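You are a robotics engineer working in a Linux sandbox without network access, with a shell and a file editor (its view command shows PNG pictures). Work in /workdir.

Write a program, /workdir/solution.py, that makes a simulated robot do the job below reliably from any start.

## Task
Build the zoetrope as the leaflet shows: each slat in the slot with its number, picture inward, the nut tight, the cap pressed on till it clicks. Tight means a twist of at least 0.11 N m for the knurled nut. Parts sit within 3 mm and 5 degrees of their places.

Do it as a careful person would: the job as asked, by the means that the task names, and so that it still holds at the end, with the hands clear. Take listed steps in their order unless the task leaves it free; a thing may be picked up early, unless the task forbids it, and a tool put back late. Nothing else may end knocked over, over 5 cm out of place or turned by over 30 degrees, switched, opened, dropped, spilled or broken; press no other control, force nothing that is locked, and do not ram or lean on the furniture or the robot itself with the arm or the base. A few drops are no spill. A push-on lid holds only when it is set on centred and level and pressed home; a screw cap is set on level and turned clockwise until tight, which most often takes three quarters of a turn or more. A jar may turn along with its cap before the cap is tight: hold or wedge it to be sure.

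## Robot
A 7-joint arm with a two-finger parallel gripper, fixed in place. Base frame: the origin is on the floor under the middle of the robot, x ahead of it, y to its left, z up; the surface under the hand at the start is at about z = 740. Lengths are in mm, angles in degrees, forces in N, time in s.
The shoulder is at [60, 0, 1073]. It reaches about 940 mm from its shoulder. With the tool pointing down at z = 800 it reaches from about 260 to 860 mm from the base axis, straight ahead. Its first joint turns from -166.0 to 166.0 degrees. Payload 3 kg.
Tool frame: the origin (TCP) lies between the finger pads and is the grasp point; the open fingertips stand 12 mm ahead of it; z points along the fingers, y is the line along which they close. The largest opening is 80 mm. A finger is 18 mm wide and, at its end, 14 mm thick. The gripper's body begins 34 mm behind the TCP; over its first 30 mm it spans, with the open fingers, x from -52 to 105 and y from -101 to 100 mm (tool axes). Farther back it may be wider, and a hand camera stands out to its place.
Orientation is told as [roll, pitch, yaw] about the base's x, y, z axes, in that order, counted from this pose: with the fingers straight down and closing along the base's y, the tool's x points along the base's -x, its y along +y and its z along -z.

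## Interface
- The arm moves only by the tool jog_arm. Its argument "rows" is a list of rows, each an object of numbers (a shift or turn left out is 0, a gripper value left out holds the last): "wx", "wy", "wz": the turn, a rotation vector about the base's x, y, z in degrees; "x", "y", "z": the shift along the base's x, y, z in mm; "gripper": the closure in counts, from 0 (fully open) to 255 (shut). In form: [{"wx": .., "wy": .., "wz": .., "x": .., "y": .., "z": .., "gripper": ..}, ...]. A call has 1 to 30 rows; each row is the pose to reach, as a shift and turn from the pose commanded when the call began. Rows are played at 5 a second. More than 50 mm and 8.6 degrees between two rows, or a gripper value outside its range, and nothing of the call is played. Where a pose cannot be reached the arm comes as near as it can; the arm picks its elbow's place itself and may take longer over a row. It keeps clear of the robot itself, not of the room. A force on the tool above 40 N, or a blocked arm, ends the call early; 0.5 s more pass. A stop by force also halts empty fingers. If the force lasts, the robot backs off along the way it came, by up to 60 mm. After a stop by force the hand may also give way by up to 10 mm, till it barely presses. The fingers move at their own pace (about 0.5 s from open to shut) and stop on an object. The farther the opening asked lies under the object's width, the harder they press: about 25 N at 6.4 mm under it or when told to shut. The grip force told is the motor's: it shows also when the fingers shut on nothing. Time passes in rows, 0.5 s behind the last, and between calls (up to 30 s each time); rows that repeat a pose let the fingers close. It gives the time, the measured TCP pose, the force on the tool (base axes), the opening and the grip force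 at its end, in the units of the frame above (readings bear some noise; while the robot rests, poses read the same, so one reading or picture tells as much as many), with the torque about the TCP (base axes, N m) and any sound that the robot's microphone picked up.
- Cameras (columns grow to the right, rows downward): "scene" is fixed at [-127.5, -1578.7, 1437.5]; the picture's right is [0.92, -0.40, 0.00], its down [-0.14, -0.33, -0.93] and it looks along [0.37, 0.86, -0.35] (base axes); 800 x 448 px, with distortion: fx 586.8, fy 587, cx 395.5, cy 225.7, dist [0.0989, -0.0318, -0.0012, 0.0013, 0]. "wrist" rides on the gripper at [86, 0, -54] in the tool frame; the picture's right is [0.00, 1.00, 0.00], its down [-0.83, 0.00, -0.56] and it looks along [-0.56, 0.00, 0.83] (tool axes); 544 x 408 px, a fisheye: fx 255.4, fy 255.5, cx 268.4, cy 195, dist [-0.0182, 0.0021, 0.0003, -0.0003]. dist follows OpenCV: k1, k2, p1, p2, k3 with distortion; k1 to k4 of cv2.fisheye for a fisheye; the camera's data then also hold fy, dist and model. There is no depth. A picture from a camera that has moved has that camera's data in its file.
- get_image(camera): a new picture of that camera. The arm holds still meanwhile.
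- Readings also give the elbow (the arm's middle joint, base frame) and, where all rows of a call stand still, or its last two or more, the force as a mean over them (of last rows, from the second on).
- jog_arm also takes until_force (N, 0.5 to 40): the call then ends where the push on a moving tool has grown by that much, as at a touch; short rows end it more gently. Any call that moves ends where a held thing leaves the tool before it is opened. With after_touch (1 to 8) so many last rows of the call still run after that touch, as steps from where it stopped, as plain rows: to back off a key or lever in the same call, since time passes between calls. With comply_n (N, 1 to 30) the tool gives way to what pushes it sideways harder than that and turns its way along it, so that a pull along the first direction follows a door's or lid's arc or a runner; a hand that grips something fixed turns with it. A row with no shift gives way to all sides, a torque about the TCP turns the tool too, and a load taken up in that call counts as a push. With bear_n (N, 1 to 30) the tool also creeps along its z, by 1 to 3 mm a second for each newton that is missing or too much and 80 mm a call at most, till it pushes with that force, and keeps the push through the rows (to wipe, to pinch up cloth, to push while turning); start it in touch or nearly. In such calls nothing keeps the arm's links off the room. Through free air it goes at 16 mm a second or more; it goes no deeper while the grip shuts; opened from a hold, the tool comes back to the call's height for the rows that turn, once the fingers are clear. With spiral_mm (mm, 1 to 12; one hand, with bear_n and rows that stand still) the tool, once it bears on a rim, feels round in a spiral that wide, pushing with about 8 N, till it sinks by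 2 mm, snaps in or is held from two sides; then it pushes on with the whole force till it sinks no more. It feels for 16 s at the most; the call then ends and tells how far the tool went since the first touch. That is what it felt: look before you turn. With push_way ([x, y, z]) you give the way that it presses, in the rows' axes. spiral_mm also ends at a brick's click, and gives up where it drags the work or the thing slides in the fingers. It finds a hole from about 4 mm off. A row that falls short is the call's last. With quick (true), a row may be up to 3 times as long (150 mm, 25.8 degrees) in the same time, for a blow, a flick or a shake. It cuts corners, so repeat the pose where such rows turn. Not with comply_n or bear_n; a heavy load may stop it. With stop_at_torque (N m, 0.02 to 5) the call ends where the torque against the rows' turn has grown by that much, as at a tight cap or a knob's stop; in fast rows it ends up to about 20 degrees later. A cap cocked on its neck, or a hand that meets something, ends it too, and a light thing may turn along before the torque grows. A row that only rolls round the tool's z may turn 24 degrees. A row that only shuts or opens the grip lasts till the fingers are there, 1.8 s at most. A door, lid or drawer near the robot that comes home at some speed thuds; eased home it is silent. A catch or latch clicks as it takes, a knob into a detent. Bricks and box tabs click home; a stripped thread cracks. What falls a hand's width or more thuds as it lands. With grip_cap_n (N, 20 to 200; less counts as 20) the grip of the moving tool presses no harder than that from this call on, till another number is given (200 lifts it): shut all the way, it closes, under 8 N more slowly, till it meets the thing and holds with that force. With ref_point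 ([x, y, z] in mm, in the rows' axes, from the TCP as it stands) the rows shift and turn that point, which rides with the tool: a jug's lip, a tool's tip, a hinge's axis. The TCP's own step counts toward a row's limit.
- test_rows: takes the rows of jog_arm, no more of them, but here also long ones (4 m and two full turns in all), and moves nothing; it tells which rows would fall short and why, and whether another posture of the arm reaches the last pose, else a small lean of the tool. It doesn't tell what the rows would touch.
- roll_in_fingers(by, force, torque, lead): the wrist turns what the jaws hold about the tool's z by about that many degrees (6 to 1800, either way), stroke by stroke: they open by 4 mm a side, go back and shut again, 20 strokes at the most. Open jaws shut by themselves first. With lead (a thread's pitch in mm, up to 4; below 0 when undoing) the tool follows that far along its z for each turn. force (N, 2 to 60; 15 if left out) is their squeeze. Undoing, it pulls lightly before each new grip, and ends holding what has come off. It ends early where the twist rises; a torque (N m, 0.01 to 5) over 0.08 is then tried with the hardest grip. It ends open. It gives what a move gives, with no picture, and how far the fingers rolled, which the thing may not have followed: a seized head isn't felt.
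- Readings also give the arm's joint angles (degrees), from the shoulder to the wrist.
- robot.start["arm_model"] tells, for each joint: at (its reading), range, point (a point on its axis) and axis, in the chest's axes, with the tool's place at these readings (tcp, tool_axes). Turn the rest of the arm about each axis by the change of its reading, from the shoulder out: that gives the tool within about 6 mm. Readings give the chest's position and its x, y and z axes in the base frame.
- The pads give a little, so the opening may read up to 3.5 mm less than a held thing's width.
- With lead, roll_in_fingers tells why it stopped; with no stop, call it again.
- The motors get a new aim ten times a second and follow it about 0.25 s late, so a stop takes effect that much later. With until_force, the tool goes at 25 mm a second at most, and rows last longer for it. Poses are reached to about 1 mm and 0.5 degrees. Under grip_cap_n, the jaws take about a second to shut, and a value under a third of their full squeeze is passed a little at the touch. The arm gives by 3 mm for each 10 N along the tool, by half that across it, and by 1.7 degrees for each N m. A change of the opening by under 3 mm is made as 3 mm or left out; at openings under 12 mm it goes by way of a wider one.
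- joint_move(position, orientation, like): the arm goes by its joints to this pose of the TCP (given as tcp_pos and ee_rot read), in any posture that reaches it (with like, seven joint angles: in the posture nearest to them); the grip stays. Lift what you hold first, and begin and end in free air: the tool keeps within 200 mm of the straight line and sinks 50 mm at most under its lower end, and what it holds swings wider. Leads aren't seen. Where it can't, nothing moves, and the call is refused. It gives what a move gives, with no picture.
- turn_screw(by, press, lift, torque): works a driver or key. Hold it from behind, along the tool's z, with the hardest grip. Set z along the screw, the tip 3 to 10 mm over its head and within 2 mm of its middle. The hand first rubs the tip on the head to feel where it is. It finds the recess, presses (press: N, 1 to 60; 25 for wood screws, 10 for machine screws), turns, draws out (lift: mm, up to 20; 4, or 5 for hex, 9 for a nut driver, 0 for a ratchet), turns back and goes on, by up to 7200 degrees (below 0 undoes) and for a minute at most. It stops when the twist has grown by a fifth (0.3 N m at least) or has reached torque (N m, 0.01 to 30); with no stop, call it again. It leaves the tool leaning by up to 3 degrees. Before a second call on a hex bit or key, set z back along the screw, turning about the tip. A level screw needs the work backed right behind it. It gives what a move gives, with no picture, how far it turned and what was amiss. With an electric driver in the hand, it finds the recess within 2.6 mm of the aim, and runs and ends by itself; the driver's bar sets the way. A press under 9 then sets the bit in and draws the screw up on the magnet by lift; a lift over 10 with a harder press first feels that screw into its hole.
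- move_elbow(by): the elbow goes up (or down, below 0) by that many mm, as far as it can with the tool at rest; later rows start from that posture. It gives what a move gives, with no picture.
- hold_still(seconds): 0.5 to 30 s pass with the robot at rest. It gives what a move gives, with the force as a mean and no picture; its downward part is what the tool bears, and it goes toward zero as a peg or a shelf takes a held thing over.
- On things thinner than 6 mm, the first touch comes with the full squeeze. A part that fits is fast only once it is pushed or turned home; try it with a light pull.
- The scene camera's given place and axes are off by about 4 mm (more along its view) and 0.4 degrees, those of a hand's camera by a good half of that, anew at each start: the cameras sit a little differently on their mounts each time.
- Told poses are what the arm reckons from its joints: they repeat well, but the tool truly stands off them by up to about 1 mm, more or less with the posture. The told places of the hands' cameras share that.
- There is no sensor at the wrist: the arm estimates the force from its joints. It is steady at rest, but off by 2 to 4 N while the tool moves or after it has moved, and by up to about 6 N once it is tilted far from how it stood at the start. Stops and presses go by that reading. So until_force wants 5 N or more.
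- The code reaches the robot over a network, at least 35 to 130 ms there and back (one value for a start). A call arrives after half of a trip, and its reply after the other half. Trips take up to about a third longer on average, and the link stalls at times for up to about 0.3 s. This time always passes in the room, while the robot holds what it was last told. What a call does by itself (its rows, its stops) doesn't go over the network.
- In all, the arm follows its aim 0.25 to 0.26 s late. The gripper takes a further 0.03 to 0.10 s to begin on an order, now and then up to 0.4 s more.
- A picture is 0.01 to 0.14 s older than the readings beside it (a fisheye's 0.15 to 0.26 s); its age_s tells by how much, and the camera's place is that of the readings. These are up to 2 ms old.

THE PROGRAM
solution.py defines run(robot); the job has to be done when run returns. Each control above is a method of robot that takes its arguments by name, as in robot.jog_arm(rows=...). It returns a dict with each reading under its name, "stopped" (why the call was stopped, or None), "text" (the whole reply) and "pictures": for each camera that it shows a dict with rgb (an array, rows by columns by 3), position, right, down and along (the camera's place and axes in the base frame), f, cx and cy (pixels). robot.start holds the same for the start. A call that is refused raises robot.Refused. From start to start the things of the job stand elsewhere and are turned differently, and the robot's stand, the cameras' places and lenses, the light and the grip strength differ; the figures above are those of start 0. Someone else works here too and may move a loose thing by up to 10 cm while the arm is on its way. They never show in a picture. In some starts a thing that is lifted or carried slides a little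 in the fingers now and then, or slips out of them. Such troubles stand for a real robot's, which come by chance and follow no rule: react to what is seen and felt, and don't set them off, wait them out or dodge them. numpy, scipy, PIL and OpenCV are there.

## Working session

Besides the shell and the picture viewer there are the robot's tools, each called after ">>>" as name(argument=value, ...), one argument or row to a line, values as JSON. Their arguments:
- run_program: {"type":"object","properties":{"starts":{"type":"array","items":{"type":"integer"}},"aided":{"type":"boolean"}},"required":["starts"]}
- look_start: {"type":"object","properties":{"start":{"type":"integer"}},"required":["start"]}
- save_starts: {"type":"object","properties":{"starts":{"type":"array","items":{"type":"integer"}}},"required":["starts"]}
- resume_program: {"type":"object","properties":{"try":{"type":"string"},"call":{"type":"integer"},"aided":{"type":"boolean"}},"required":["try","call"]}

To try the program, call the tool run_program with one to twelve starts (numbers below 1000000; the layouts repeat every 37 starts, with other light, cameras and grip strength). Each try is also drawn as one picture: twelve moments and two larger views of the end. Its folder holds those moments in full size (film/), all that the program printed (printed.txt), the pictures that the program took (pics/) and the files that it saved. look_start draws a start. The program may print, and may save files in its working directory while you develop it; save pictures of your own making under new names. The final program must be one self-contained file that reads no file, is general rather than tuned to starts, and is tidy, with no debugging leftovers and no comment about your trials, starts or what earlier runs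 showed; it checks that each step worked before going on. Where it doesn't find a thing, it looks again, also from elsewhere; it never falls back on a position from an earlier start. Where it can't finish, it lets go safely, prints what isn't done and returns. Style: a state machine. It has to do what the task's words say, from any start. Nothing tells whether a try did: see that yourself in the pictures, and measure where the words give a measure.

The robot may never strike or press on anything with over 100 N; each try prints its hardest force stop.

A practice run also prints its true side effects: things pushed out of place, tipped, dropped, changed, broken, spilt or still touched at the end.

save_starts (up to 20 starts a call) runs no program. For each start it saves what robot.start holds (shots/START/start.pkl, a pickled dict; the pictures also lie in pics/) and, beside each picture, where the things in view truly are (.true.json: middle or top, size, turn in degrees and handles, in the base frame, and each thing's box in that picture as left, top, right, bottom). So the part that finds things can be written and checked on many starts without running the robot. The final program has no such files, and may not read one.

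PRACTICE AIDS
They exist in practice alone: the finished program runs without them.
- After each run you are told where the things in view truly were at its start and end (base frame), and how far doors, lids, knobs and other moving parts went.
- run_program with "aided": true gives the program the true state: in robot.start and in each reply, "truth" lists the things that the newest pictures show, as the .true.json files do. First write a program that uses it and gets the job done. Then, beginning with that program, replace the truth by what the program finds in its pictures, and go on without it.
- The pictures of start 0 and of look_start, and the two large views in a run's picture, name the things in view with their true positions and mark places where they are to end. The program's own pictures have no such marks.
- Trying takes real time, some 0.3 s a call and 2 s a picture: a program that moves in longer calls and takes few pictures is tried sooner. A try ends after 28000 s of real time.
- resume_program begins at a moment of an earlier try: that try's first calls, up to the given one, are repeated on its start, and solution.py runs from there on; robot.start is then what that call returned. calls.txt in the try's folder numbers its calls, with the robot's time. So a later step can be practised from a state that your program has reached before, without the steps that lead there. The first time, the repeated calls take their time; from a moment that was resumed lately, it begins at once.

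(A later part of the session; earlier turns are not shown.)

```bash
cd /workdir; sed -n 400,500p src/90_job.py; cat src/85_hand.py
```

```text
    # The hoop

    def seat_hoop(self):
        arm, bench, hand = self.arm, self.bench, self.hand
        away = at(hand.pose.place - bench.place(DISK), 0)
        if hand.pose.place[2] < bench.place(DISK)[2]:
            hand.bring(hand.pose.shifted(unit(away) * max(0, 215 - np.linalg.norm(away))), step=8)
        grips = (upright(bench.home(HOOP).place + 24 * UP, yaw).carry(hand.grip) for yaw in YAWS)
        hover = self.planner.best((replace(grip, cost=abs(apart(grip.place, arm.chain.shoulder) - 540) / 20)
                                   for grip in grips), SLATS, (0, -24))
        if hover is None:
            return State.SET_DOWN
        self.pilot.travel(hover)
        for gap in (19, 15):
            view = arm.look()
            hand.check_hold()
            self.scout.check_drum(view)
            fit = fit_outline([view], HOOP.outline, hand.pose, TILTING, 7)
            if fit.share(40) < 0.3:
                raise Setback("the hoop does not show in the hand")
            self.pilot.load = HOOP, fit.pose.relate(replace(hand.grip, place=arm.aim.place, axes=arm.aim.axes))
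            hand.bring(upright(bench.home(HOOP).place + gap * UP, fit.pose.facing), step=3, swing=1, rest=2)
        arm.lift(2 - gap, step=1.5, rest=2)
        hand.release(24, 40, rows=5)
        bench.mount(HOOP)
        return State.CHOOSE

    def inspect(self):
        """Sees that the hoop sits at its place over upright slats; if not, it has to come off again."""
        bench, home = self.bench, self.bench.home(HOOP)
        leans, views = self.measure_leans()
        fit = fit_outline(views, HOOP.outline, home.raised(2), TILTING, 7)
        seated = fit.share() > 0.4 and np.abs(fit.pose.place - home.place).max() < 2.6 and fit.pose.tilt < 1.6
        crooked = [slat.name for slat, lean in leans.items() if abs(lean) > 2.9]
        if not seated or (crooked and self.counts["straighten",] < self.ROUNDS):
            self.slats_upright = False
            bench.lose(HOOP)
            raise Lost(HOOP)
        if crooked:
            print("Built, but these still lean:", ", ".join(crooked))
        return State.DONE

    # When something has gone wrong

    def recover(self):
        """Backs off after a setback.

        What is still held is tried again, and then set down for a new grip; what has left the fingers is looked for.
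        """
        arm, hand = self.arm, self.hand
        arm.settle(1.5)
        holds, self.lost_at, self.scout.just_found = hand.holds(), arm.tool.place, None
        if not holds:
            arm.fingers(arm.gap + 14)
        if arm.aim.place[2] < self.pilot.clear_height(arm.aim):
            arm.play(arm.rows_to(arm.aim.backed(24), step=8))
        if holds:
            self.thing, tries = hand.thing, self.count("held", hand.thing)
            if tries % (4 if hand.thing in SLATS else 2) == 0:
                return State.SET_DOWN
            if hand.thing in SLATS:
                self.scout.measure_held(90 * (tries % 4 - 1))
        elif hand.thing:
            self.thing, self.pilot.load = hand.thing, None
            return State.SEARCH
        return State.CHOOSE

    def search(self):
        self.scout.search(self.thing, self.lost_at)
        return State.CHOOSE

    def postpone(self):
        """Leaves a slat that cannot be had till the others are out of its way."""
        bench = self.bench
        if self.thing not in SLATS or self.hand.thing:
            return State.GIVE_UP
        bench.postponed.add(self.thing)
        return State.GIVE_UP if bench.next in (*bench.postponed, HOOP) else State.CHOOSE

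    def give_up(self):
        """Puts down what is held, draws the hand clear, and tells what is left."""
        arm, bench, hand = self.arm, self.bench, self.hand
        with suppress(Setback, GiveUp):
            if hand.holds():
                self.thing = hand.thing
                self.set_down()
        with suppress(Setback):
            if hand.holds():
                arm.feel(arm.aim.raised(bench.table - arm.aim.place[2]), 8, step=4)
            hand.release(arm.gap + 14, max(0, bench.table + 260 - arm.aim.place[2]))
        left = [thing.name for thing in bench.left] or ["the last check"]
        print(f"Stopped, as {self.trouble}. Not done:", ", ".join(left))
        return State.DONE


def run(robot):
    Job(robot).run()
# ---------------------------------------------------------------- holding and letting go

# Where to try again, along the thing's x and y, when it lands on a rim. The second try is sure to land on it.
HOLE_SEARCH = [(0, 0), (4.5, 0), (1.3, 0), (-1.3, 0), (0, 1.3), (0, -1.3), (2.6, 0), (-2.6, 0)]
SLOT_SEARCH = [(0, 0), (-4.5, 0), (0, 1.8), (0, -1.8), (1.5, 0), (-1.5, 0)]
# The same for a slat that is held by its edges, which is centred along the slot but may have swung across it.
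CROSS_SEARCH = [(0, 0), (-4.5, 0), (1.1, 0), (-1.1, 0), (2.2, 0), (-2.2, 0), (3.3, 0), (-3.3, 0), (0, 1.5), (0, -1.5)]
# The same for a part that is on the spindle's thin tip already and lands on the shoulder below.
SHOULDER_SEARCH = [(0, 0), (0.8, 0), (-0.8, 0), (0, 0.8), (0, -0.8), (1.1, 1.1), (-1.1, -1.1), (1.1, -1.1), (-1.1, 1.1)]


class Hand:
    """Takes hold of things, feels them into their holes, and lets them go."""

    def __init__(self, arm, bench, pilot):
        self.arm, self.bench, self.pilot = arm, bench, pilot

    @property
    def thing(self):
        return self.pilot.load and self.pilot.load[0]

    @property
    def grip(self):
        return self.pilot.load[1]

    @property
    def pose(self):
        """The pose that is commanded for the thing in the hand."""
        return self.grip.holding(self.arm.aim)

    def holds(self):
        return bool(self.pilot.load) and self.arm.gap > self.grip.width - max(2.5, self.grip.width / 6)

    def check_hold(self):
        if not self.holds():
            raise Setback("the fingers hold nothing")

    def reach_for(self, grip):
        """Goes down to a grip from above it, feeling for anything in the way; the last few mm may be given up."""
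        arm = self.arm
        arm.line(grip.backed(max(20, arm.aim.place[2] - grip.place[2])), grip.opening)
        if arm.feel(grip, 12, step=5):
            short = arm.tool.place[2] - grip.place[2]
            if short > 4:
                raise Setback("the fingers met something on their way down")
            grip = grip.backed(max(0, short) + 1)
        arm.line(grip, rest=1)

    def close_on(self, grip):
        self.reach_for(grip)
        self.arm.fingers(0)
        if not -max(2.5, grip.width / 6) < self.arm.gap - grip.width < 2.5:
            raise Setback(f"the fingers shut to {self.arm.gap:.1f} mm instead of {grip.width:.1f} mm")

    def take(self, thing, pose, grip):
        self.close_on(grip)
        miss = grip.local(self.arm.tool.place) * [1, 0, 1]
        self.pilot.load = thing, pose.relate(replace(grip, place=grip.world(miss)))
        self.bench.away.add(thing)

    def draw_out(self):
        self.arm.line(self.arm.aim.backed(24), step=8)
        self.check_hold()

    def bring(self, pose, **pace):
        """Moves what is held straight to a pose."""
        self.arm.line(pose.carry(self.grip), **pace)

    def sink(self, mouth, depth, force):
        """Lowers what is held through a pose; tells how far below that it gets, up to a depth."""
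        self.bring(mouth.raised(self.pose.place[2] - mouth.place[2]), step=3, swing=2, rest=2)
        met = self.arm.feel(mouth.raised(-depth).carry(self.grip), force)
        self.check_hold()
        return mouth.place[2] - self.grip.holding(self.arm.tool).place[2] if met else depth

    def feel_in(self, mouth, depth, enough, force, shifts):
        """Lowers what is held into a slot or onto the spindle; tells whether it went to this depth at the first go.

        Where it lands on the rim, it tries a little to the sides. A thing that has slid down in the fingers lands
        early each time, so a try also counts as in where it sinks by enough more than another one.
        """
        sinks = {}
        for over in (mouth.shifted(mouth.axes @ [*shift, 0]) for shift in shifts):
            sinks[over] = self.sink(over, depth, force)
            if sinks[over] > min(0, *sinks.values()) + enough:
                return list(sinks.values()) == [depth]
            self.arm.lift(15, step=5)
            best = max(sinks, key=sinks.get)
            if sinks[best] > sinks[over] + enough:
                self.sink(best, depth, force)
                return False
        raise Setback(f"the {self.thing.name} does not go in")

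    def wring(self, twist):
        """Turns the shut fingers clockwise, step by step; tells whether that comes to take such a twist."""
        arm = self.arm
        arm.settle()
        slack, twists = arm.moment[2], []
        for _ in range(8):
            arm.line(arm.aim.spun(-2.5), rest=2)
            arm.settle()
            twists.append(arm.moment[2] - slack)
            if len(twists) > 3 and np.mean(twists[-3:]) > twist:
                return True
        return False

    def release(self, opening, rise, rows=3, step=8.0):
        self.arm.fingers(opening, rows)
        self.pilot.load = None
        self.arm.line(self.arm.aim.backed(rise), step=step)

    def release_slat(self):
        """Opens just enough to let go, so that the fingers keep the slat upright while it settles."""
        self.release(self.grip.width + 3.5, 24, rows=8, step=6)
```

```bash
cd /workdir; cat src/10_head.py src/15_kit.py
```

```text
"""Builds the zoetrope of the leaflet, guided by the wrist camera and by touch.

Order: column, bearing, disk, collar, nut, cap, slats 1 to 12, hoop.
Lengths are in mm and angles in degrees, in the robot's base frame.
"""
from collections import Counter
from contextlib import nullcontext, suppress
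from copy import copy
from dataclasses import dataclass, replace
from enum import Enum, auto
from functools import cached_property, partial
from itertools import islice, product

import cv2
import numpy as np
from scipy.optimize import least_squares, linear_sum_assignment
from scipy.signal import fftconvolve
from scipy.spatial import cKDTree
from scipy.spatial.transform import Rotation


class Setback(Exception):
    """A step did not work out and may be tried again."""


class Lost(Setback):
    """A thing does not show where it was."""

    def __init__(self, thing):
        super().__init__(f"the {thing.name} is not where it was")
        self.thing = thing


class GiveUp(Exception):
    """The job cannot be finished."""


# ---------------------------------------------------------------- geometry

FRONT, SIDE, UP = np.eye(3)
TOOL_DOWN = np.diag([-1.0, 1.0, -1.0])


def turn(vector):
    return Rotation.from_rotvec(vector, degrees=True).as_matrix()


def turn_between(start, end):
    return Rotation.from_matrix(end @ start.T).as_rotvec(degrees=True)


def angle_between(start, end):
    return float(np.degrees(np.arccos(np.clip(((start * end).sum() - 1) / 2, -1, 1))))


def heading(angle):
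    a = np.radians(angle)
    return np.stack([np.cos(a), np.sin(a), np.zeros_like(a, float)], -1)


def bearing_of(vector):
    return float(np.degrees(np.arctan2(vector[1], vector[0])))


def wrap(angle):
    return (angle + 180) % 360 - 180


def unit(vectors):
    return vectors / (np.linalg.norm(vectors, axis=-1, keepdims=True) + 1e-9)


def at(point, z):
    return np.array([point[0], point[1], z], float)


def apart(a, b):
    return float(np.hypot(a[0] - b[0], a[1] - b[1]))


def ring(radius, z, count=None):
    count = count or int(radius) + 6
    return radius * heading(np.arange(count) * 360 / count) + z * UP


def lattice(xs, ys, zs):
    return np.stack(np.meshgrid(xs, ys, zs), -1).reshape(-1, 3).astype(float)


def tool_axes(yaw, lean=0.0, roll=0.0):
    """The tool pointing down; a positive lean raises its camera side."""
    return Rotation.from_euler("xyz", [roll, lean, yaw], degrees=True).as_matrix() @ TOOL_DOWN


@dataclass(frozen=True, eq=False)
class Pose:
    """A place with three axes, which stand as columns."""
    place: np.ndarray
    axes: np.ndarray

    @property
    def facing(self):
        return bearing_of(self.axes[:, 0])

    @property
    def tilt(self):
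        return float(np.degrees(np.arccos(np.clip(self.axes[2, 2], -1, 1))))

    def world(self, points):
        return self.place + points @ self.axes.T

    def local(self, points):
        return (points - self.place) @ self.axes

    def carry(self, other):
        """A pose that is told in this frame, as seen from outside."""
        return replace(other, place=self.world(other.place), axes=self.axes @ other.axes)

    def relate(self, other):
        """A pose as told in this frame."""
        return replace(other, place=self.local(other.place), axes=self.axes.T @ other.axes)

    def shifted(self, by):
        return replace(self, place=self.place + by)

    def raised(self, by):
        return self.shifted(by * UP)

    def backed(self, by):
        """A pose of the tool, drawn upward between the planes of its pads."""
        return self.shifted(by * unit(UP - self.axes[2, 1] * self.axes[:, 1]))

    def spun(self, by):
        return replace(self, axes=turn(by * UP) @ self.axes)


def upright(place, facing=0.0):
    return Pose(np.array(place, float), turn(facing * UP))


# ---------------------------------------------------------------- the hand

# Boxes in the tool frame, mirrored in y: x from and to, y from and to, z from and to.
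HAND = np.array([[-19, 19, 0, 102, -55, -34], [-25, 25, 0, 102, -100, -55], [-31, 31, 0, 104, -158, -100],
                 [-53, 0, 0, 17, -86, -44], [73, 113, 0, 16, -95, -50], [0, 80, 0, 16, -104, -68]], float)
FINGERS = np.array([[-9, 9, 0, 14.5, -5, 12], [-10, 10, 0, 27, -34, -5]], float)
CAMERA = np.array([86, 0, -54.0])


def box_distance(points, boxes):
    outside = np.maximum(np.maximum(boxes[:, 0::2] - points[:, None], points[:, None] - boxes[:, 1::2]), 0)
    return np.sqrt((outside ** 2).sum(-1).min(initial=1e6))


def box_depth(boxes, axes):
    """How far below the TCP the lowest corner of mirrored boxes lies."""
    x, y, z = -axes[2]
    return ((x * boxes[:, :2]).max(1) + abs(y) * boxes[:, 3] + (z * boxes[:, 4:]).max(1)).max()


def cylinder_distance(points, origin, axis, start, end, radius):
    """The least distance of points from a cylinder that reaches from start to end along an axis."""
    along = (points - origin) @ axis
    off = np.linalg.norm(points - origin - along[:, None] * axis, axis=1)
    return np.hypot(np.maximum(off - radius, 0), along - np.clip(along, start, end)).min(initial=1e3)


@dataclass(frozen=True, eq=False)
class Grip(Pose):
    """A pose of the tool with its opening, the width it will shut on, and how much it is disliked.

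    With a true grip a thing can go straight to its place in the zoetrope.
    """
    opening: float = 80.0
    width: float = 0.0
    cost: float = 0.0
    true: bool = False

    @property
    def fingers(self):
        return FINGERS + np.array([0, 0, 1, 1, 0, 0]) * self.opening / 2

    @classmethod
    def poke(cls, point, yaw, lean=0.0):
        """The shut fingers with their lowest edge on a point."""
        axes = tool_axes(yaw, lean)
        return cls(point - axes @ [-9 * np.sign(lean), 0, 12], axes, 0, 0, abs(lean))

    def holding(self, tool):
        """The pose of a thing that the tool holds with this grip, which is told in the thing's frame."""
        axes = tool.axes @ self.axes.T
        return Pose(tool.place - axes @ self.place, axes)

    def dearer(self, by):
        return replace(self, cost=self.cost + by)

    def over(self, level):
        """The same grip, raised where its fingertips would touch a level."""
        return self.raised(max(0.0, level + 1.2 + box_depth(self.fingers, self.axes) - self.place[2]))


# ---------------------------------------------------------------- the kit
#
# Each thing has its own frame, with z up from the middle of its underside and x to its front. In that frame it tells
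#   points:  points on its surface, to keep clear of;
#   outline: points on its edges, their tangents, and which of them show from an eye;
#   skin:    patches of its surface, as points, normals as long as their areas, and paints (see paint_evidence);
#   rests:   the turns from upright with which it may be laid on the bench, the best first;
#   tips:    the tilts from those at which it may be let go;
#   flips:   the half turns about its middle that leave its outline as it is;
#   stances: the tilts at which it comes to rest on a level, if it is round;
#   grips:   the ways to take hold of it;
#   rise:    how far the hand has to go straight up from there.

def join(*pieces):
    return tuple(np.concatenate(column) for column in zip(*pieces))


def circle_edge(radius, z, count, shows=True):
    return ring(radius, z, count), np.cross(UP, ring(1, 0, count)), np.broadcast_to(shows, count)


def line_edge(points, tangent, shows=True):
    return points, np.broadcast_to(tangent, points.shape), np.broadcast_to(shows, len(points))


def wall_view(eye, radius, z, count):
    """How squarely the eye looks at a round wall, at each point of a ring on it."""
    return (unit(eye - ring(radius, z, count)) * ring(1, 0, count)).sum(1)


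def wall_edges(eye, radius, low, high):
    """The two lines along which a round wall turns away from the eye."""
    distance = max(radius, np.hypot(*eye[:2]))
    graze, heights = np.degrees(np.arccos(radius / distance)), lattice(0, 0, np.arange(low + 2, high - 1, 2))
    return join(*(line_edge(radius * heading(bearing_of(eye) + by) + heights, UP, abs(eye[2] - low) < 4 * distance)
                  for by in (graze, -graze)))


def patches(points, normals, area, paint=0):
    return points, np.broadcast_to(normals * area / len(points), points.shape), np.full(len(points), paint)


def wall_patches(radius, low, high):
    return join(*(patches(ring(radius, z, 14), ring(1, 0, 14), 2 * np.pi * radius * (high - low) / 3)
                  for z in np.interp([0.1, 0.5, 0.9], [0, 1], [low, high])))


def posed(outline, *poses):
    """The outline of things that stand at these poses within a frame."""
    def together(eye):
        pieces = (outline(pose.local(eye)) for pose in poses)
        return join(*((pose.world(points), tangents @ pose.axes.T, shows)
                      for pose, (points, tangents, shows) in zip(poses, pieces)))
    return together


class Thing:
    name = ""
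    slots = ()
    rests = flips = (0 * UP,)
    stances = ()
    tips = (0, 12, -12, 24, -24)
    rise = 45

    @cached_property
    def box(self):
        return np.stack([self.points.min(0), self.points.max(0)], 1).reshape(1, 6)

    @cached_property
    def middle(self):
        return self.box[0, 5] / 2 * UP

    @cached_property
    def straight(self):
        """The grips from straight above."""
        return [grip for grip in self.grips if grip.cost == 0]

    def lying(self, spot, axes):
        """Its pose with these axes, its middle over a spot, and its lowest point as high as that."""
        return Pose(spot - at(axes @ self.middle, (self.points @ axes[2]).min()), axes)


class Round(Thing):
    """A small turned part with a hole through it, which is the same either way up."""
    rests = flips = (0 * UP, 180 * SIDE)
    tips = tuple(range(-36, 37, 6))
    stances = (0, 90)
    slides = True

    def __init__(self, name, tint, radius, height, hole, grip, bevel=0.1):
        self.name, self.tint = name, tint
        self.radius, self.height, self.hole, self.grip, self.bevel = radius, height, hole, grip, bevel

    @cached_property
    def points(self):
        return np.concatenate([ring(r, z) for r in (3, self.radius) for z in (0, self.height)])

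    def rim(self, eye, radius, z, up):
        """The edge of a face that looks up or down."""
        return circle_edge(radius - self.bevel, z, 40, (wall_view(eye, radius, z, 40) > 0) | (up * (eye[2] - z) > 0))

    def bore(self, eye):
        return join(circle_edge(self.hole, self.height, 20, eye[2] > self.height),
                    circle_edge(self.hole, 0, 20, eye[2] < 0))

    def outline(self, eye):
        r, h = self.radius, self.height
        return join(self.rim(eye, r, 0, -1), self.rim(eye, r, h, 1), wall_edges(eye, r, 0, h), self.bore(eye))

    @cached_property
    def skin(self):
        r, h = self.radius, self.height
        return join(wall_patches(r, 0, h), *(patches(ring(0.75 * r, z, 14), up * UP, np.pi * r * r)
                                             for z, up in ((0, -1), (h, 1))))

    @cached_property
    def grips(self):
        """Straight from above; leaning or off its middle, to reach farther; or from any side, to stand it up again."""
        width, slip = 2 * self.radius, min(6.5, self.height / 2 - 1)
        grips = []
        for yaw, lean, off in product(np.arange(0, 360, 7.5), (0, 10, -10, 16, -18, 20, 24, 28, 32, 36, 44),
                                      (0, slip, -slip)):
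            straight = lean == 0 and off == 0
            true = straight or self.slides
            grips.append(Grip(off * heading(yaw) + self.grip * UP, tool_axes(yaw, lean), width + 14, width,
                              15 * (not straight) + 30 * (not true) + abs(lean) + 2 * abs(off), true))
        grips += [Grip(slip * heading(yaw) + (self.grip + 4.5) * UP, tool_axes(yaw, 30), width + 14, width, 130)
                  for yaw in np.arange(0, 360, 3.75)]
        for yaw, lean in product(range(0, 360, 15), range(-180, 180, 3)):
            tilt = min(abs(wrap(lean + rest[1] - 12)) for rest in self.rests)
            grips.append(Grip(self.middle, tool_axes(yaw, lean), width + 14, width, 150 + 6 * max(tilt - 36, 0)))
        return grips


class Fastener(Round):
    """A part for the spindle's tip, which has to be the right way up; from its head it is first laid on its side."""
    rests = flips = Thing.flips
    tips = (*Round.tips, 90, -90, 96, -96, 102, -102, 108, -108, 180)
    stances = (0, 90, 180)
    slides = False


class Nut(Fastener):
    """A knurled disc with a boss under it."""
    stances = (*Fastener.stances, 42)
    BOSS, NECK, UNDERSIDE = 7, 4, 6.5

    def outline(self, eye):
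        r, low, high = self.radius, self.UNDERSIDE, self.height
        points, tangents, shows = join(self.rim(eye, self.BOSS, 0, -1), wall_edges(eye, self.BOSS, 0, self.NECK))
        passing = points + (eye - points) * ((low - points[:, 2:]) / (eye[2] - points[:, 2:] + 1e-9))
        boss = points, tangents, shows & ((eye[2] < low) | (np.hypot(*passing.T[:2]) > r))
        return join(self.rim(eye, r, low, -1), self.rim(eye, r, high, 1), wall_edges(eye, r, low, high), boss,
                    self.bore(eye))

    @cached_property
    def skin(self):
        r, low = self.radius, self.UNDERSIDE
        return join(wall_patches(r, low, self.height), patches(ring(0.75 * r, self.height, 14), UP, np.pi * r * r),
                    patches(ring(0.75 * r, low, 14), -UP, np.pi * r * r), wall_patches(self.BOSS, 0, low))


class Cap(Fastener):
    """A short tube under a dome."""

    def outline(self, eye):
        r, centre = self.radius, (self.height - self.radius) * UP
        sight = unit(eye - centre)
        side = unit(np.cross(UP, sight))
        round_it = ring(1, 0, 40) @ np.array([side, np.cross(sight, side), sight])
        return join(self.rim(eye, r, 0, -1), wall_edges(eye, r, 0, centre[2]), circle_edge(self.hole, 0, 20, eye[2] < 0),
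                    (centre + r * round_it, np.cross(sight, round_it), round_it[:, 2] > -0.01))

    @cached_property
    def skin(self):
        r, wall = self.radius, self.height - self.radius
        domes = (ring(np.sqrt(1 - z * z), z, 14) for z in (0.17, 0.5, 0.87))
        return join(wall_patches(r, 0, wall), patches(ring(0.75 * r, 0, 14), -UP, np.pi * r * r),
                    *(patches(r * dome + wall * UP, dome, 2 * np.pi * r * r / 3) for dome in domes))


class Disk(Round):
    """The drum's slotted floor with its hub; its x points to slot 1."""
    rests = flips = Thing.flips
    tips, stances = Thing.tips, Thing.stances
    RADIUS, FLOOR, RIM, SLOTS = 100.5, 6.2, 14.7, 87.9

    @cached_property
    def points(self):
        return np.concatenate([ring(r, z) for r, z in ((self.RADIUS, 0), (self.RADIUS, self.RIM), (91, self.RIM),
                                                       (82, self.RIM), (self.radius, self.height), (20, 12))])

    @cached_property
    def slots(self):
        return [upright(self.SLOTS * heading(out) + self.FLOOR * UP, out + 180) for out in range(0, -360, -30)]

    def floor(self, eye, turned, filled):
        """Points along twelve rays on its floor, and which are hidden by neither the hub nor a filled slot's slat."""
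        angle, radius = (m.ravel() for m in np.meshgrid(turned - 30 * np.arange(12), np.arange(34, 76, 4.0)))
        points = radius[:, None] * heading(angle) + self.FLOOR * UP
        sight = (eye - points) / np.linalg.norm((eye - points)[:, :2], axis=1, keepdims=True)
        to_axis = -(points * sight)[:, :2].sum(1)
        miss = radius ** 2 - to_axis ** 2
        hidden = (to_axis > 0) & (miss < self.radius ** 2) & (to_axis * sight[:, 2] < 75)
        wall = points + (to_axis + np.sqrt(self.SLOTS ** 2 - miss))[:, None] * sight
        for slot in filled:
            _, side, up = slot.local(wall).T
            hidden |= (wall[:, :2] @ slot.place[:2] > 0) & (abs(side) < 24) & (up < Slat.HEIGHT + 4)
        return points, heading(angle), ~hidden

    def outline(self, eye, filled=()):
        """The dark lines between the sectors of its floor."""
        return self.floor(eye, 15, filled)


class Foot(Thing):
    name = "foot"
    RADIUS, EDGE, TOP, SHOULDER, SPINDLE = 67, 8.3, 22, 112, 137
    points = np.concatenate([ring(RADIUS, EDGE), ring(45, 15), ring(22, TOP),
                             *(ring(4, z) for z in range(SPINDLE, TOP, -8))])

    def outline(self, eye):
        return circle_edge(self.RADIUS, self.EDGE, 120, wall_view(eye, self.RADIUS, self.EDGE, 120) < 0)


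class Hoop(Thing):
    name, tint = "hoop", "red"
    rise = 80
    INNER, OUTER, SKIRT, HEIGHT = 83.4, 98.2, 98.5, 14
    points = np.concatenate([ring(INNER, HEIGHT), ring(91, HEIGHT), ring(SKIRT, HEIGHT), ring(SKIRT, 0)])
    skin = join(patches(ring(86, HEIGHT, 24), UP, 4200), patches(ring(96, HEIGHT, 24), UP, 4200),
                patches(ring(SKIRT, 6, 24), ring(1, 0, 24), 8700))

    def outline(self, eye):
        wall_shows = wall_view(eye, self.OUTER, self.HEIGHT, 90) > -0.1 * unit(eye)[2]
        far = -wall_view(eye, self.INNER, self.HEIGHT, 90)
        return join(circle_edge(self.OUTER, self.HEIGHT, 90, ~wall_shows), circle_edge(self.SKIRT, 0, 90, wall_shows),
                    circle_edge(self.INNER, self.HEIGHT, 90, (far < 0.1) | (far > 0.8)),
                    circle_edge(self.SKIRT - 1, 0, 90, far > 0.85))

    @cached_property
    def grips(self):
        width = self.OUTER - self.INNER
        return [Grip((self.INNER + width / 2) * heading(out) + 17 * UP, tool_axes(out + 90 * side, lean), 34, width,
                     2 * abs(lean), True) for out, side, lean in product(range(0, 360, 15), (1, -1), (0, 20))]


class Slat(Thing):
    """A picture slat: black, with a white panel on its front that bears a ball of its own hue."""
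    rests = (90 * SIDE, -90 * SIDE, 90 * FRONT, -90 * FRONT, 0 * UP)
    flips = (0 * UP, 180 * FRONT, 180 * SIDE, 180 * UP)
    rise = 110
    WIDTH, THICK, HEIGHT, PANEL_BOTTOM, PANEL_TOP = 41, 5, 96, 22, 65.5
    HUES = np.array([2, 16, 32, 50, 80, 127, 169, 194, 228, 268, 306, 341])
    points = lattice([-THICK / 2, THICK / 2], np.linspace(-WIDTH / 2, WIDTH / 2, 7), np.linspace(0, HEIGHT, 11))

    def __init__(self, number):
        self.number, self.name, self.hue = number, f"slat {number}", self.HUES[number - 1]
        self.ball = np.array([self.THICK / 2, 0, 32.5 + 21.7 * np.sin(np.pi * (number - 1) / 12)])

    @cached_property
    def skin(self):
        """Its front, its back with a small pale numeral near the foot, and its rims."""
        x, y, across = self.THICK / 2, self.WIDTH / 2, [-16, -6, 6, 16]
        return join(patches(lattice(x, across, [4, 10, 92]), FRONT, 850),
                    patches(lattice(x, [-16, 16], [70, 77, 85]), FRONT, 500),
                    patches(lattice(x, [-14, 14], [26, 35, 44, 53, 61]), FRONT, 900, paint=1),
                    patches(lattice(x, [-14, 0, 14], 17), FRONT, 300, paint=2),
                    patches(self.ball + lattice(0, [-4, 4], [-4, 4]), FRONT, 900, paint=2),
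                    patches(lattice(-x, [-16, 16], np.arange(4, 93, 11)), -FRONT, 2200),
                    patches(lattice(-x, 0, [4, 48, 72, 92]), -FRONT, 1200),
                    patches(lattice(-x, [-2, 2], [21, 24, 27]), -FRONT, 300, paint=1),
                    *(patches(lattice(0, side * y, [4, 33, 63, 92]), side * SIDE, 300) for side in (1, -1)),
                    *(patches(lattice(0, [-16, 16], z), up * UP, 130) for z, up in ((0, -1), (self.HEIGHT, 1))))

    def outline(self, eye):
        """The edges of its box that part a face in sight from a hidden one."""
        half, pieces = np.array([self.THICK, self.WIDTH, self.HEIGHT]) / 2, []
        for along, count in enumerate((3, 7, 10)):
            run, others = np.eye(3)[along], np.delete(np.eye(3), along, 0)
            for signs in product((1, -1), repeat=2):
                faces = signs * (others @ (eye - self.middle)) > others @ half
                points = self.middle + half * (signs @ others + np.linspace(-1, 1, count + 2)[1:-1, None] * run)
                pieces.append(line_edge(points, run, faces.sum() == 1))
        return join(*pieces)

    @classmethod
    def head(cls, eye):
        """The outline of its black head while it stands."""
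        across, down, back = np.arange(-16, 17, 4), cls.HEIGHT - np.arange(3, 28, 4), -np.sign(eye[0]) * cls.THICK / 2
        sides = (line_edge(lattice(back if side * eye[1] > cls.WIDTH / 2 else -back, side * cls.WIDTH / 2, down), UP)
                 for side in (1, -1))
        return join(line_edge(lattice(back, across, cls.HEIGHT), SIDE),
                    line_edge(lattice(cls.THICK / 2, across, cls.PANEL_TOP), SIDE, eye[0] > 30), *sides)

    @cached_property
    def grips(self):
        """By its faces, leaning in its plane; or, for when it has fallen, by its edges from the front or the back."""
        leans = (0, 8, -8, 16, -16, 22, -22, 30, 38, 45, -45, -60, 89)
        faces = [Grip(np.array([0, off, self.HEIGHT - depth]), tool_axes(90 * side, lean), 22, self.THICK,
                      abs(lean) + 30 * (abs(lean) > 22) + abs(off) + cost, True)
                 for side, lean, off, (depth, cost) in product((1, -1), leans, (0, 10, -10), ((8, 0), (4, 4), (-3, 60)))]
        edges = [Grip(height * UP - 6 * tool_axes(yaw, lean)[:, 2], tool_axes(yaw, lean), self.WIDTH + 18, self.WIDTH,
                      60 + abs(height - 68) / 2 + abs(abs(lean) - 50) / 4)
                 for yaw, lean, height in product((0, 180), (-48, -56, -68, -89, 72, 89, -115), (68, 82, 48, 28, 12))]
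        return faces + edges

    @cached_property
    def pinches(self):
        """Grips on its very top, which may lean across it, with the opening that just cages it."""
        poses = ((tool_axes(90 * side, 0, roll), np.radians(roll))
                 for side, roll in product((1, -1), (0, 10, -10, 20, -20, 28, -28)))
        return [Grip((self.HEIGHT - 3) * UP - 8 * axes[:, 2], axes, 24, 6.2 * np.cos(roll) + 6 * abs(np.sin(roll)),
                     2 * abs(np.degrees(roll))) for axes, roll in poses]


class Rack(Thing):
    name = "rack"
    FLOOR, RIM = 6, 19
    points = lattice(np.linspace(-28, 28, 5), np.linspace(-160, 160, 41), RIM)
    slots = [upright(place) for place in lattice(0, np.arange(-130, 131, 52), FLOOR)]


class Leaflet(Thing):
    """The leaflet on its easel; its frame stands in the middle of its lower edge."""
    name = "leaflet"
    WIDTH = 420
    points = np.concatenate([*(lattice(-z / np.sqrt(3), np.linspace(-210, 210, 54), z) for z in range(0, 271, 10)),
                             lattice(np.arange(-195, 0, 15), np.linspace(-210, 210, 28), 3)])


COLUMN = Round("column", "brown", 18, 36, 4.1, grip=26, bevel=0.9)
BEARING = Round("bearing", "grey", 15, 10, 3.9, grip=13.5)
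DISK = Disk("disk", "brown", 16, 34, 3.8, grip=28)
COLLAR = Round("collar", "grey", 12, 9, 4.0, grip=13.5)
NUT = Nut("nut", "brass", 14, 14, 3.1, grip=13.5, bevel=0.3)
CAP = Cap("cap", "red", 9, 18, 3.0, grip=16)
FOOT, HOOP, LEAFLET, RACKS = Foot(), Hoop(), Leaflet(), (Rack(), Rack())
STACK = (COLUMN, BEARING, DISK, COLLAR, NUT, CAP)
SLATS = tuple(Slat(number) for number in range(1, 13))
ORDER = (*STACK, *SLATS, HOOP)

# Each thing's place in the zoetrope: what carries it, and its pose on that.
HOMES = {**{part: (FOOT, upright(z * UP)) for part, z in zip(STACK, (22, 58, 68, 102, 113, 128))},
         **{slat: (DISK, slot) for slat, slot in zip(SLATS, DISK.slots)},
         HOOP: (DISK, upright((Disk.FLOOR + Slat.HEIGHT + 3 - Hoop.HEIGHT) * UP))}
```

```bash
cd /workdir; cat src/78_scout.py src/50_edges.py
```

```text
# ---------------------------------------------------------------- looking for things

# Turn from the azimuth, height above the bench, lean, and shift outward and to the left.
CALIBRATION_POSES = [(-90, 250, 0, 0, 0), (-90, 165, 0, 30, -30), (0, 165, 0, 0, 50), (0, 190, 25, 75, -40),
                     (90, 165, 0, -30, -30), (90, 250, 0, 0, 60), (180, 165, 0, 0, 0), (90, 190, 22, 0, 60)]


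class Scout:
    """Takes pictures, and enters what they show in the bench's model."""

    def __init__(self, arm, bench, pilot):
        self.arm, self.bench, self.pilot = arm, bench, pilot
        self.just_found = None

    def look_from(self, poses, close=False):
        """Views from these poses or from as near as the arm gets; only close ones may be taken down among things."""
        views = []
        for pose in poses:
            roomy = close and self.pilot.choose([Grip(pose.place + by * UP, pose.axes, cost=by) for by in (0, 30, 60)],
                                                least=12)
            pose = roomy or self.pilot.aloft(pose)
            if pose is None:
                continue
            with suppress(Setback):
                self.pilot.travel(Grip(pose.place, pose.axes))
                views.append(self.arm.look())
        if not views:
            raise Setback("there is no place to look from")
        return views

    def look_over(self, place, height, spins=(-90, 0, 90, 180), aside=70, close=False):
        """Views of a place from above and a little aside, with the hand turned in several ways."""
        yaws = self.arm.chain.azimuth(place) + np.array(spins)
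        over = at(place, self.bench.table + height)
        return self.look_from((Pose(over - aside * heading(yaw), tool_axes(yaw)) for yaw in yaws), close)

    def look_round(self, thing, pose):
        """Views of a thing from five sides, from as near as suits its size."""
        middle, small = pose.world(thing.middle), thing in STACK
        return self.look_over(middle, middle[2] - self.bench.table + (50 if small else 150), (-110, -40, 30, 100, 170),
                              0 if small else 70, small)

    def sweep(self, reach, azimuths, lean):
        azimuths = np.unique(np.clip(azimuths, -105, 105))
        if abs(azimuths[-1] - self.arm.joints[0]) < abs(azimuths[0] - self.arm.joints[0]):
            azimuths = azimuths[::-1]
        return self.look_from(Pose(self.arm.chain.polar(reach, azimuth, self.bench.table + 320),
                                   tool_axes(azimuth, lean)) for azimuth in azimuths)

    def sweep_near(self, shift=0.0):
        return self.sweep(400, np.arange(-105, 106, 35) + shift, 0)

    def sweep_far(self, shift=0.0):
        return self.sweep(660, self.arm.chain.azimuth(self.bench.place(FOOT)) + np.arange(-66, 67, 22) + shift, 20)

    def plan(self, views, centre, height, half, step):
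        return Plan(views, at(centre, self.bench.table + height), half, step, self.bench.wood)

    def calibrate_on_disk(self):
        bench, disk = self.bench, self.bench.place(DISK)
        frame = upright(disk, self.arm.chain.azimuth(disk))
        views = self.look_from(frame.carry(Pose(np.array([out, left, height]), tool_axes(spin, lean)))
                               for spin, height, lean, out, left in CALIBRATION_POSES)
        errors, table, left_over = calibrate([view.shot for view in views], disk, bench.table)
        if left_over > 0.5:
            raise Setback("the pictures of the disk do not agree")
        self.arm.errors, bench.table = errors, table
        return [View(view.shot, errors) for view in views]

    def survey(self, shift):
        """Looks over the whole bench, sets the camera right, and finds the kit."""
        arm, bench = self.arm, self.bench
        views = self.sweep_near(shift)
        spots = spot_disk(self.plan(views, arm.chain.shoulder, Disk.FLOOR, 850, 4))
        if not spots:
            raise Setback("the disk does not show")
        bench.enter(DISK, upright(at(spots[0], bench.table)))
        bench.wood = wood_tone(views, bench.pose(DISK))
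        near = self.calibrate_on_disk()
        views = [View(view.shot, arm.errors) for view in views]
        if not (self.find_disk(near, spots[0], 30) and self.find_foot(views, arm.chain.shoulder, 850)):
            raise Setback("the disk or the foot does not show")
        self.chart(views + self.sweep_far(shift / 2))

    def chart(self, views):
        bench, foot = self.bench, self.bench.place(FOOT)
        if not (self.find_foot(views, foot, 110) and self.find_hoop(views, foot, 700)):
            raise Setback("the foot or the hoop does not show")
        facing = bearing_of(bench.place(HOOP) - bench.place(DISK)) + 90
        facing += 180 * (heading(facing) @ (self.arm.chain.shoulder - foot) < 0)
        leaflets = spot_leaflet(self.plan(views, foot, 0, 800, 4), facing)
        if not leaflets or not self.find_racks(views, facing):
            raise Setback("the leaflet or a rack does not show")
        bench.enter(LEAFLET, leaflets[0])
        low, high = (self.plan(views, foot, height, 750, 3) for height in (10, 30))
        for part in (COLUMN, BEARING, COLLAR, NUT, CAP):
            self.pick_out(part, views, high if part is COLUMN else low, 0.25)
        bench.mark_extent()

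    def accept(self, thing, fits, least, points=12):
        """Enters the best of some fits, if enough of its outline lies on edges."""
        best = max(fits, key=lambda fit: fit.share(points), default=None)
        if best is None or best.share(points) < least:
            return False
        self.bench.enter(thing, upright(best.pose.place, best.pose.facing))
        return True

    def fit_disk(self, views, centre, half, spread):
        """The first fit of the disk near a place whose lines and hues agree with the views; None if there is none."""
        bench, filled = self.bench, self.bench.filled(DISK)
        floor = at(centre, (bench.home(DISK).place[2] if DISK in bench.done else bench.table) + Disk.FLOOR)
        for spot in [floor] + spot_disk(Plan(views, floor, half + 80, 2.0)):
            for facing in (bench.pose(DISK).facing, slot_one(views, spot)):
                fit = fit_outline(views, partial(DISK.outline, filled=filled), upright(spot - Disk.FLOOR * UP, facing),
                                  spread, 7, lines=True)
                if fit.share(30) > 0.6 and sectors_agree(views, fit.pose, filled):
                    return fit
        return None

    def find_disk(self, views, centre, half):
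        return self.accept(DISK, filter(None, [self.fit_disk(views, centre, half, TURNING)]), 0)

    def fit_standing(self, thing, views, guesses, reach):
        return [fit_outline(views, thing.outline, upright(at(guess, self.bench.table)), SLIDING, reach)
                for guess in guesses]

    def find_foot(self, views, centre, half):
        guesses = spot_round(self.plan(views, centre, Foot.EDGE, half + Foot.RADIUS, 3), "green", 0, Foot.RADIUS, 0.4)
        return self.accept(FOOT, self.fit_standing(FOOT, views, guesses, 7), 0.4, 30)

    def find_hoop(self, views, centre, half):
        plan = self.plan(views, centre, Hoop.HEIGHT, half + Hoop.SKIRT, 3)
        guesses = spot_round(plan, "red", Hoop.INNER, Hoop.SKIRT + 8, 0.3)
        return self.accept(HOOP, self.fit_standing(HOOP, views, guesses, 7), 0.3, 40)

    def fit_racks(self, views, centre, half, facing, filled):
        plan = self.plan(views, centre, Rack.FLOOR + Slat.HEIGHT - 5, half + 220, 3)
        return [fit_outline(views, posed(Slat.head, *filled), guess.raised(self.bench.table - guess.place[2]),
                            TURNING / 1.5, 5) for guess in spot_racks(plan, facing, filled)]

    def find_racks(self, views, facing):
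        """Finds both full racks, and numbers their slats by the hues of the balls."""
        bench = self.bench
        fits = sorted(self.fit_racks(views, bench.place(FOOT), 380, facing, Rack.slots), key=Fit.share)[-2:]
        colours = np.array([ball_colour(views, fit.pose.carry(slot)) for fit in fits for slot in Rack.slots])
        errors = hue_error(colours[:, None], Slat.HUES)
        slots, numbers = linear_sum_assignment(errors ** 2)
        if len(fits) < 2 or errors[slots, numbers].max() > 25:
            return False
        for rack, fit in zip(RACKS, fits):
            self.accept(rack, [fit], 0)
        for (rack, slot), index in zip(product(RACKS, Rack.slots), numbers):
            bench.put(SLATS[index], rack, slot)
        return True

    def pick_out(self, part, views, plan, least):
        """Finds a small part that stands on the bench, by its tint and then by its outline."""
        bench = self.bench
        depth, side, _ = np.moveaxis(bench.pose(LEAFLET).local(plan.grid), -1, 0)
        masked = (depth < 0) & (abs(side) < Leaflet.WIDTH / 2)
        masked |= plan.within(bench.place(DISK), Disk.RADIUS * (DISK not in bench.done))
        masked |= plan.within(bench.place(HOOP), Hoop.SKIRT + 4) & ~plan.within(bench.place(HOOP), Hoop.INNER - 4)
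        for other in STACK:
            if other is not part and bench.knows(other):
                masked |= plan.within(bench.place(other), other.radius)
        guesses = spot_round(plan, part.tint, part.hole, part.radius, 0.2, masked)
        return self.accept(part, self.fit_standing(part, views, guesses, 5), least)

    def find(self, thing, views, centre, half):
        """Finds a thing that stands by itself, within this distance of a place."""
        if thing in RACKS:
            fits = self.fit_racks(views, centre, half, self.bench.pose(thing).facing, self.bench.filled(thing))
            return self.accept(thing, [fit for fit in fits if self.holds_its_slats(thing, views, fit.pose)], 0.4)
        finder = {DISK: self.find_disk, FOOT: self.find_foot, HOOP: self.find_hoop}.get(thing)
        if finder:
            return finder(views, centre, half)
        far = half > 60
        plan = self.plan(views, centre, thing.height - 4, half + 2 * thing.radius, 3 if far else 1.5)
        return self.pick_out(thing, views, plan, 0.35 if far else 0.5)

    def holds_its_slats(self, rack, views, pose):
        return np.median([hue_error(ball_colour(views, pose.carry(slot)), slat.hue)
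                          for slat, slot in zip(self.bench.slats_in(rack), self.bench.filled(rack))]) < 25

    def check(self, thing, view, half=30):
        """Measures a thing anew from close by; one that a search has just found may fail to show in one view."""
        stands = self.find(thing, [view], self.bench.place(thing), half)
        if stands and thing.stances:
            stands = fit_stance([view], thing, self.bench.place(thing)).pose.tilt < 1
        if not stands and thing is not self.just_found:
            raise Lost(thing)

    def check_spindle(self, view):
        self.check(DISK if DISK in self.bench.done else FOOT, view, 20)

    def check_drum(self, view):
        """Sees by the heads of its slats that the full drum stands where it stood."""
        drum = self.bench.pose(DISK)
        fit = fit_outline([view], posed(Slat.head, *DISK.slots), drum, TURNING, 5)
        if (fit.share(30) < 0.3 or apart(fit.pose.place, drum.place) > 6) and DISK is not self.just_found:
            raise Lost(DISK)

    def face_slat(self, slat, grip):
        """A view of a slat in its rack, of its front if that can be had, with the hand turned much as for this grip."""
        pose, solids = self.bench.pose(slat), self.bench.solids((slat, self.bench.holder(slat)))
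        ball, stands = pose.world(Slat.HEIGHT / 2 * UP), []
        for yaw, front, rise in product((60, 90, 120, -60, -90, -120), (90, 60, -90), (135, 165, 195, 225)):
            stand = pose.carry(Grip(np.array([front, 0, rise]), tool_axes(yaw), grip.opening))
            sight = stand.world(CAMERA) - ball
            hidden = cylinder_distance(solids, ball, unit(sight), 30, np.linalg.norm(sight), 0) < 12
            if abs(unit(sight) @ pose.axes[:, 0]) > 0.3:
                turned = angle_between(stand.axes, grip.axes)
                stands.append(stand.dearer(rise / 10 - front / 6 + turned / 10 + 99 * hidden))
        stand = self.pilot.choose(stands)
        if stand is None:
            raise Setback(f"there is no place from which to look at {slat.name}")
        self.pilot.travel(stand)
        return self.arm.look()

    def check_slat(self, slat, view):
        """Measures a slat in its rack anew, and the rack as long as it holds enough slats; tells the slat's pose."""
        bench = self.bench
        rack, slot = bench.stands[slat]
        row = fit_outline([view], posed(Slat.head, *bench.filled(rack)), bench.pose(rack),
                          TURNING * [0.5, 0.5, 1, 1, 1, 0.15], 7)
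        own = fit_outline([view], Slat.head, row.pose.carry(slot), np.array([0.5, 0.5, 0.01, 0.01, 2, 0.3]), 4)
        from_behind = own.pose.local(view.origin)[0] < 0
        if own.share() > 0.5 and (from_behind or hue_error(ball_colour([view], own.pose), slat.hue) < 25):
            if len(bench.filled(rack)) > 3:
                self.accept(rack, [row], 0)
            return upright(own.pose.place, own.pose.facing)
        if slat is self.just_found:
            return bench.pose(slat)
        raise Lost(slat)

    def is_home(self, part, views):
        """Whether a part shows at its place on the spindle."""
        home = self.bench.home(part)
        if part is DISK:
            facing = slot_one(views, home.world(Disk.FLOOR * UP))
            fit = fit_outline(views, DISK.outline, home.spun(facing), TURNING, 5, lines=True)
        else:
            fit = fit_outline(views, part.outline, home, SLIDING / 4, 3)
        return fit.share() > 0.5 and apart(fit.pose.place, home.place) < 2.5

    def measure_held(self, spin):
        """Corrects the grip by how the thing shows over bare bench, as it may have slid or swung between the pads."""
        thing, grip = self.pilot.load
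        view, = self.look_over(self.bench.free_spots[self.bench.clearances().argmax()], 0, (spin,))
        tool, outline = view.shot.tool, posed(thing.outline, grip.holding(upright(0 * UP)))
        fit = fit_outline([view], outline, tool, BETWEEN_PADS, 16)
        if fit.share() > 0.5:
            self.pilot.load = thing, grip.holding(fit.pose).relate(replace(grip, place=tool.place, axes=tool.axes))

    def search(self, thing, lost_at):
        """Looks for a thing near where it was lost, then from higher up, and then all over the bench.

        If it shows clearly nowhere, it may be half hidden at the place that looked most like it.
        """
        bench, views, misses = self.bench, [], []
        centre = bench.place(thing if thing in bench.stands else FOOT) if lost_at is None else lost_at
        self.just_found = thing
        for look, half in ((partial(self.look_over, centre, 230), 170), (partial(self.look_over, centre, 330), 380),
                           (self.sweep_near, 700), (self.sweep_far, 900)):
            with suppress(Setback):
                views += look()
                if self.find_standing(thing, views, centre, half) or self.find_fallen(thing, views, centre, half, misses):
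                    return
        trust, pose = max(misses, key=lambda miss: miss[0], default=(0, None))
        if trust < 0.38:
            raise GiveUp(f"the {thing.name} is not to be found")
        bench.enter_fallen(thing, pose)

    def find_standing(self, thing, views, centre, half):
        """Finds a thing at its place on the spindle or upright on the bench.

        For a slat it only looks where its rack is, and for a small part where that may be.
        """
        bench = self.bench
        if thing is bench.next and thing in STACK and thing.slides and self.is_home(thing, views):
            bench.mount(thing)
            return True
        if thing not in SLATS:
            return self.find(thing, views, centre, half) and not thing.stances
        if bench.knows(thing) and bench.holder(thing):
            self.find(bench.holder(thing), views, bench.place(bench.holder(thing)), 110)
        return False

    def find_fallen(self, thing, views, centre, half, misses):
        """Finds a thing that lies in any way; the likeliest poses are looked at again from all round.

        Those that do not stand up to that are added to the misses, and are less likely from then on.
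        """
        bench = self.bench
        if thing not in ORDER or (thing is DISK and DISK in bench.done):
            return False
        if thing is DISK:
            fit = self.fit_disk(views, centre, half, 3 * FREE)
            if fit:
                bench.enter_fallen(DISK, fit.pose)
            return bool(fit)

        def promise(verdict):
            trust, pose = verdict
            return trust * 0.6 ** sum(apart(pose.world(thing.middle), miss.world(thing.middle)) < 25
                                      for _, miss in misses)

        hunt = Hunt(thing, views, bench)
        guesses = [bench.home(thing), *([bench.pose(thing)] if thing in bench.stands else [])]
        verdicts = hunt.best(guesses, hunt.seeds(centre, half, self.arm.chain.shoulder))
        for _ in range(2):
            verdict = max(verdicts, key=promise)
            if promise(verdict) < 0.17:
                break
            misses.append((0, verdict[1]))
            with suppress(Setback):
                trust, pose = Hunt(thing, self.look_round(thing, verdict[1]), bench).confirm(verdict[1])
                if trust > 0.5:
                    bench.enter_fallen(thing, pose)
                    return True
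                if trust > 0.38:
                    misses[-1] = trust, pose
        return False


# ---------------------------------------------------------------- fitting outlines

def edge_offsets(view, points, normals, reach, lines):
    """How far along its normal each point's sharpest edge (or dark line) lies, and how sharp it is."""
    pixel = np.linalg.norm(points - view.origin, axis=1) / view.focal[0]
    count = int(np.ceil(3 * reach / pixel.min())) + 5
    ticks = np.arange(-count, count + 1) * pixel[:, None] / 3
    line = points[:, None] + ticks[..., None] * normals[:, None]
    along = (unit(np.cross(normals, points - view.origin)) * pixel[:, None])[:, None]
    colours, shown = view.sample(line)
    colours = (colours + view.sample(line + along)[0] + view.sample(line - along)[0]) / 3
    if lines:
        bright = np.log(cv2.GaussianBlur(colours.max(2), (0, 0), 1.5, sigmaY=1e-3) + 10)
        sharp = (bright[:, 8:] + bright[:, :-8]) / 2 - bright[:, 4:-4]
    else:
        colours = cv2.GaussianBlur(colours, (0, 0), 1.5, sigmaY=1e-3)
        change = np.linalg.norm(colours[:, 5:-3] - colours[:, 3:-5], axis=2)
        sharp = change / (np.linalg.norm(colours, axis=2).mean(1, keepdims=True) + 10)
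    ticks, each = ticks[:, 4:-4], np.arange(len(points))
    near = (abs(ticks) <= reach + pixel[:, None] / 2) & shown[:, :-8] & shown[:, 8:]
    peak = (sharp * near)[:, 1:-1].argmax(1) + 1
    before, top, after = (sharp[each, peak + k] for k in (-1, 0, 1))
    bend = np.minimum(before + after - 2 * top, -1e-9)
    offsets = ticks[each, peak] + pixel / 3 * np.clip((before - after) / (2 * bend), -1, 1)
    in_sight = near[:, count - 4]
    return offsets, np.where(in_sight & near[each, peak] & (top >= before) & (top >= after), top, 0.0), in_sight


def robust_solve(slopes, values, weights, scale, spread, expected):
    """Weighted least squares that lets go of outliers and keeps within a spread of what is expected."""
    answer, stiff = np.zeros(slopes.shape[1]), (scale / spread) ** 2
    for width in (4, 2, 1, 1, 1):
        w = weights / (1 + ((values - slopes @ answer) / (width * scale)) ** 2) ** 2
        answer = np.linalg.solve((slopes.T * w) @ slopes + np.diag(stiff), (slopes.T * w) @ values + stiff * expected)
    return answer, values - slopes @ answer


@dataclass
class Fit:
    """A fitted pose, with masks (view by point) of the outline's points in sight and of those on an edge."""
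    pose: Pose
    seen: np.ndarray
    met: np.ndarray

    def share(self, least=12):
        return self.met.sum() / max(self.seen.sum(), least)


# How far a fit may stray, along and about a thing's own axes.
SLIDING = np.array([10, 10, 0.01, 0.01, 0.01, 0.01])
TURNING = np.array([10, 10, 0.01, 0.01, 0.01, 6])
SWIVELLING = np.array([10, 10, 0.01, 0.01, 0.01, 20])
TILTING = np.array([10, 10, 10, 5, 5, 0.01])
FREE = np.array([5, 5, 5, 4, 4, 3.0])
BETWEEN_PADS = np.array([8, 0.3, 8, 0.3, 4, 0.3])


def fit_outline(views, outline, start, spread, reach, lines=False):
    """Moves a thing's outline from a starting pose onto the edges in the pictures."""
    x, pose = np.zeros(6), start
    slack = 0.3 + min(np.linalg.norm(view.origin - start.place) for view in views) / 350
    for reach in np.maximum(reach / np.array([1, 2, 4, 8]), 1.6 * slack):
        slopes, values, weights, seen = [], [], [], []
        for view in views:
            eye = pose.local(view.origin)
            points, tangents, shows = outline(eye)
            normals = unit(np.cross(tangents, points - eye))
            offsets, sharp, in_sight = edge_offsets(view, pose.world(points), normals @ pose.axes.T, reach, lines)
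            slopes.append(np.c_[normals, np.radians(np.cross(points, normals))])
            values.append(offsets)
            weights.append(np.clip(sharp / (0.15 if lines else 0.08), 0, 1) ** 2 * shows)
            seen.append(in_sight & shows)
        slopes, values, weights = map(np.concatenate, (slopes, values, weights))
        step, left = robust_solve(slopes, values, weights, reach / 4, spread, -x)
        x = x + step
        pose = start.carry(Pose(x[:3], turn(x[3:])))
    return Fit(pose, np.array(seen), ((weights > 0.1) & (abs(left) < slack)).reshape(len(views), -1))


def fit_stance(views, part, spot):
    """The best fit of a round part that lies on a level spot in one of its stances."""
    fits = []
    for tilt in part.stances:
        lying = part.lying(0 * UP, turn(tilt * SIDE))
        for way in range(0, 360, 45 if tilt % 180 else 360):
            fit = fit_outline(views, posed(part.outline, lying), upright(spot, way), SWIVELLING, 5)
            fits.append(replace(fit, pose=fit.pose.carry(lying)))
    return max(fits, key=lambda fit: 2 * fit.met.sum() - fit.seen.sum())


def slat_lean(views, slot):
    """How far a slat in the drum leans outward, by the top edge of its white panel; nan where it is not seen."""
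    leans = np.arange(-6.5, 6.6, 0.25)
    edge = lattice(Slat.THICK / 2, np.r_[-17:-10:2, 11:18:2], Slat.PANEL_TOP)
    bands = edge + np.array([-2.6, -1.0, 1.0, 2.6])[:, None, None] * UP
    points = slot.world(np.einsum("lij,bpj->lbpi", turn(-leans[:, None] * SIDE), bands))
    total, weight = 0.0, 0.0
    for view in views:
        squareness = unit(slot.local(view.origin) - edge.mean(0))[0]
        colours, shown = view.sample(points)
        bright = np.log(colours.min(-1) + 10).mean(-1)
        contrast = bright[:, :2].mean(1) - bright[:, 2:].mean(1)
        if squareness > 0.25 and shown.all() and contrast.max() > 0.3:
            total, weight = total + squareness * leans[contrast.argmax()], weight + squareness
    return total / weight if weight else np.nan
```

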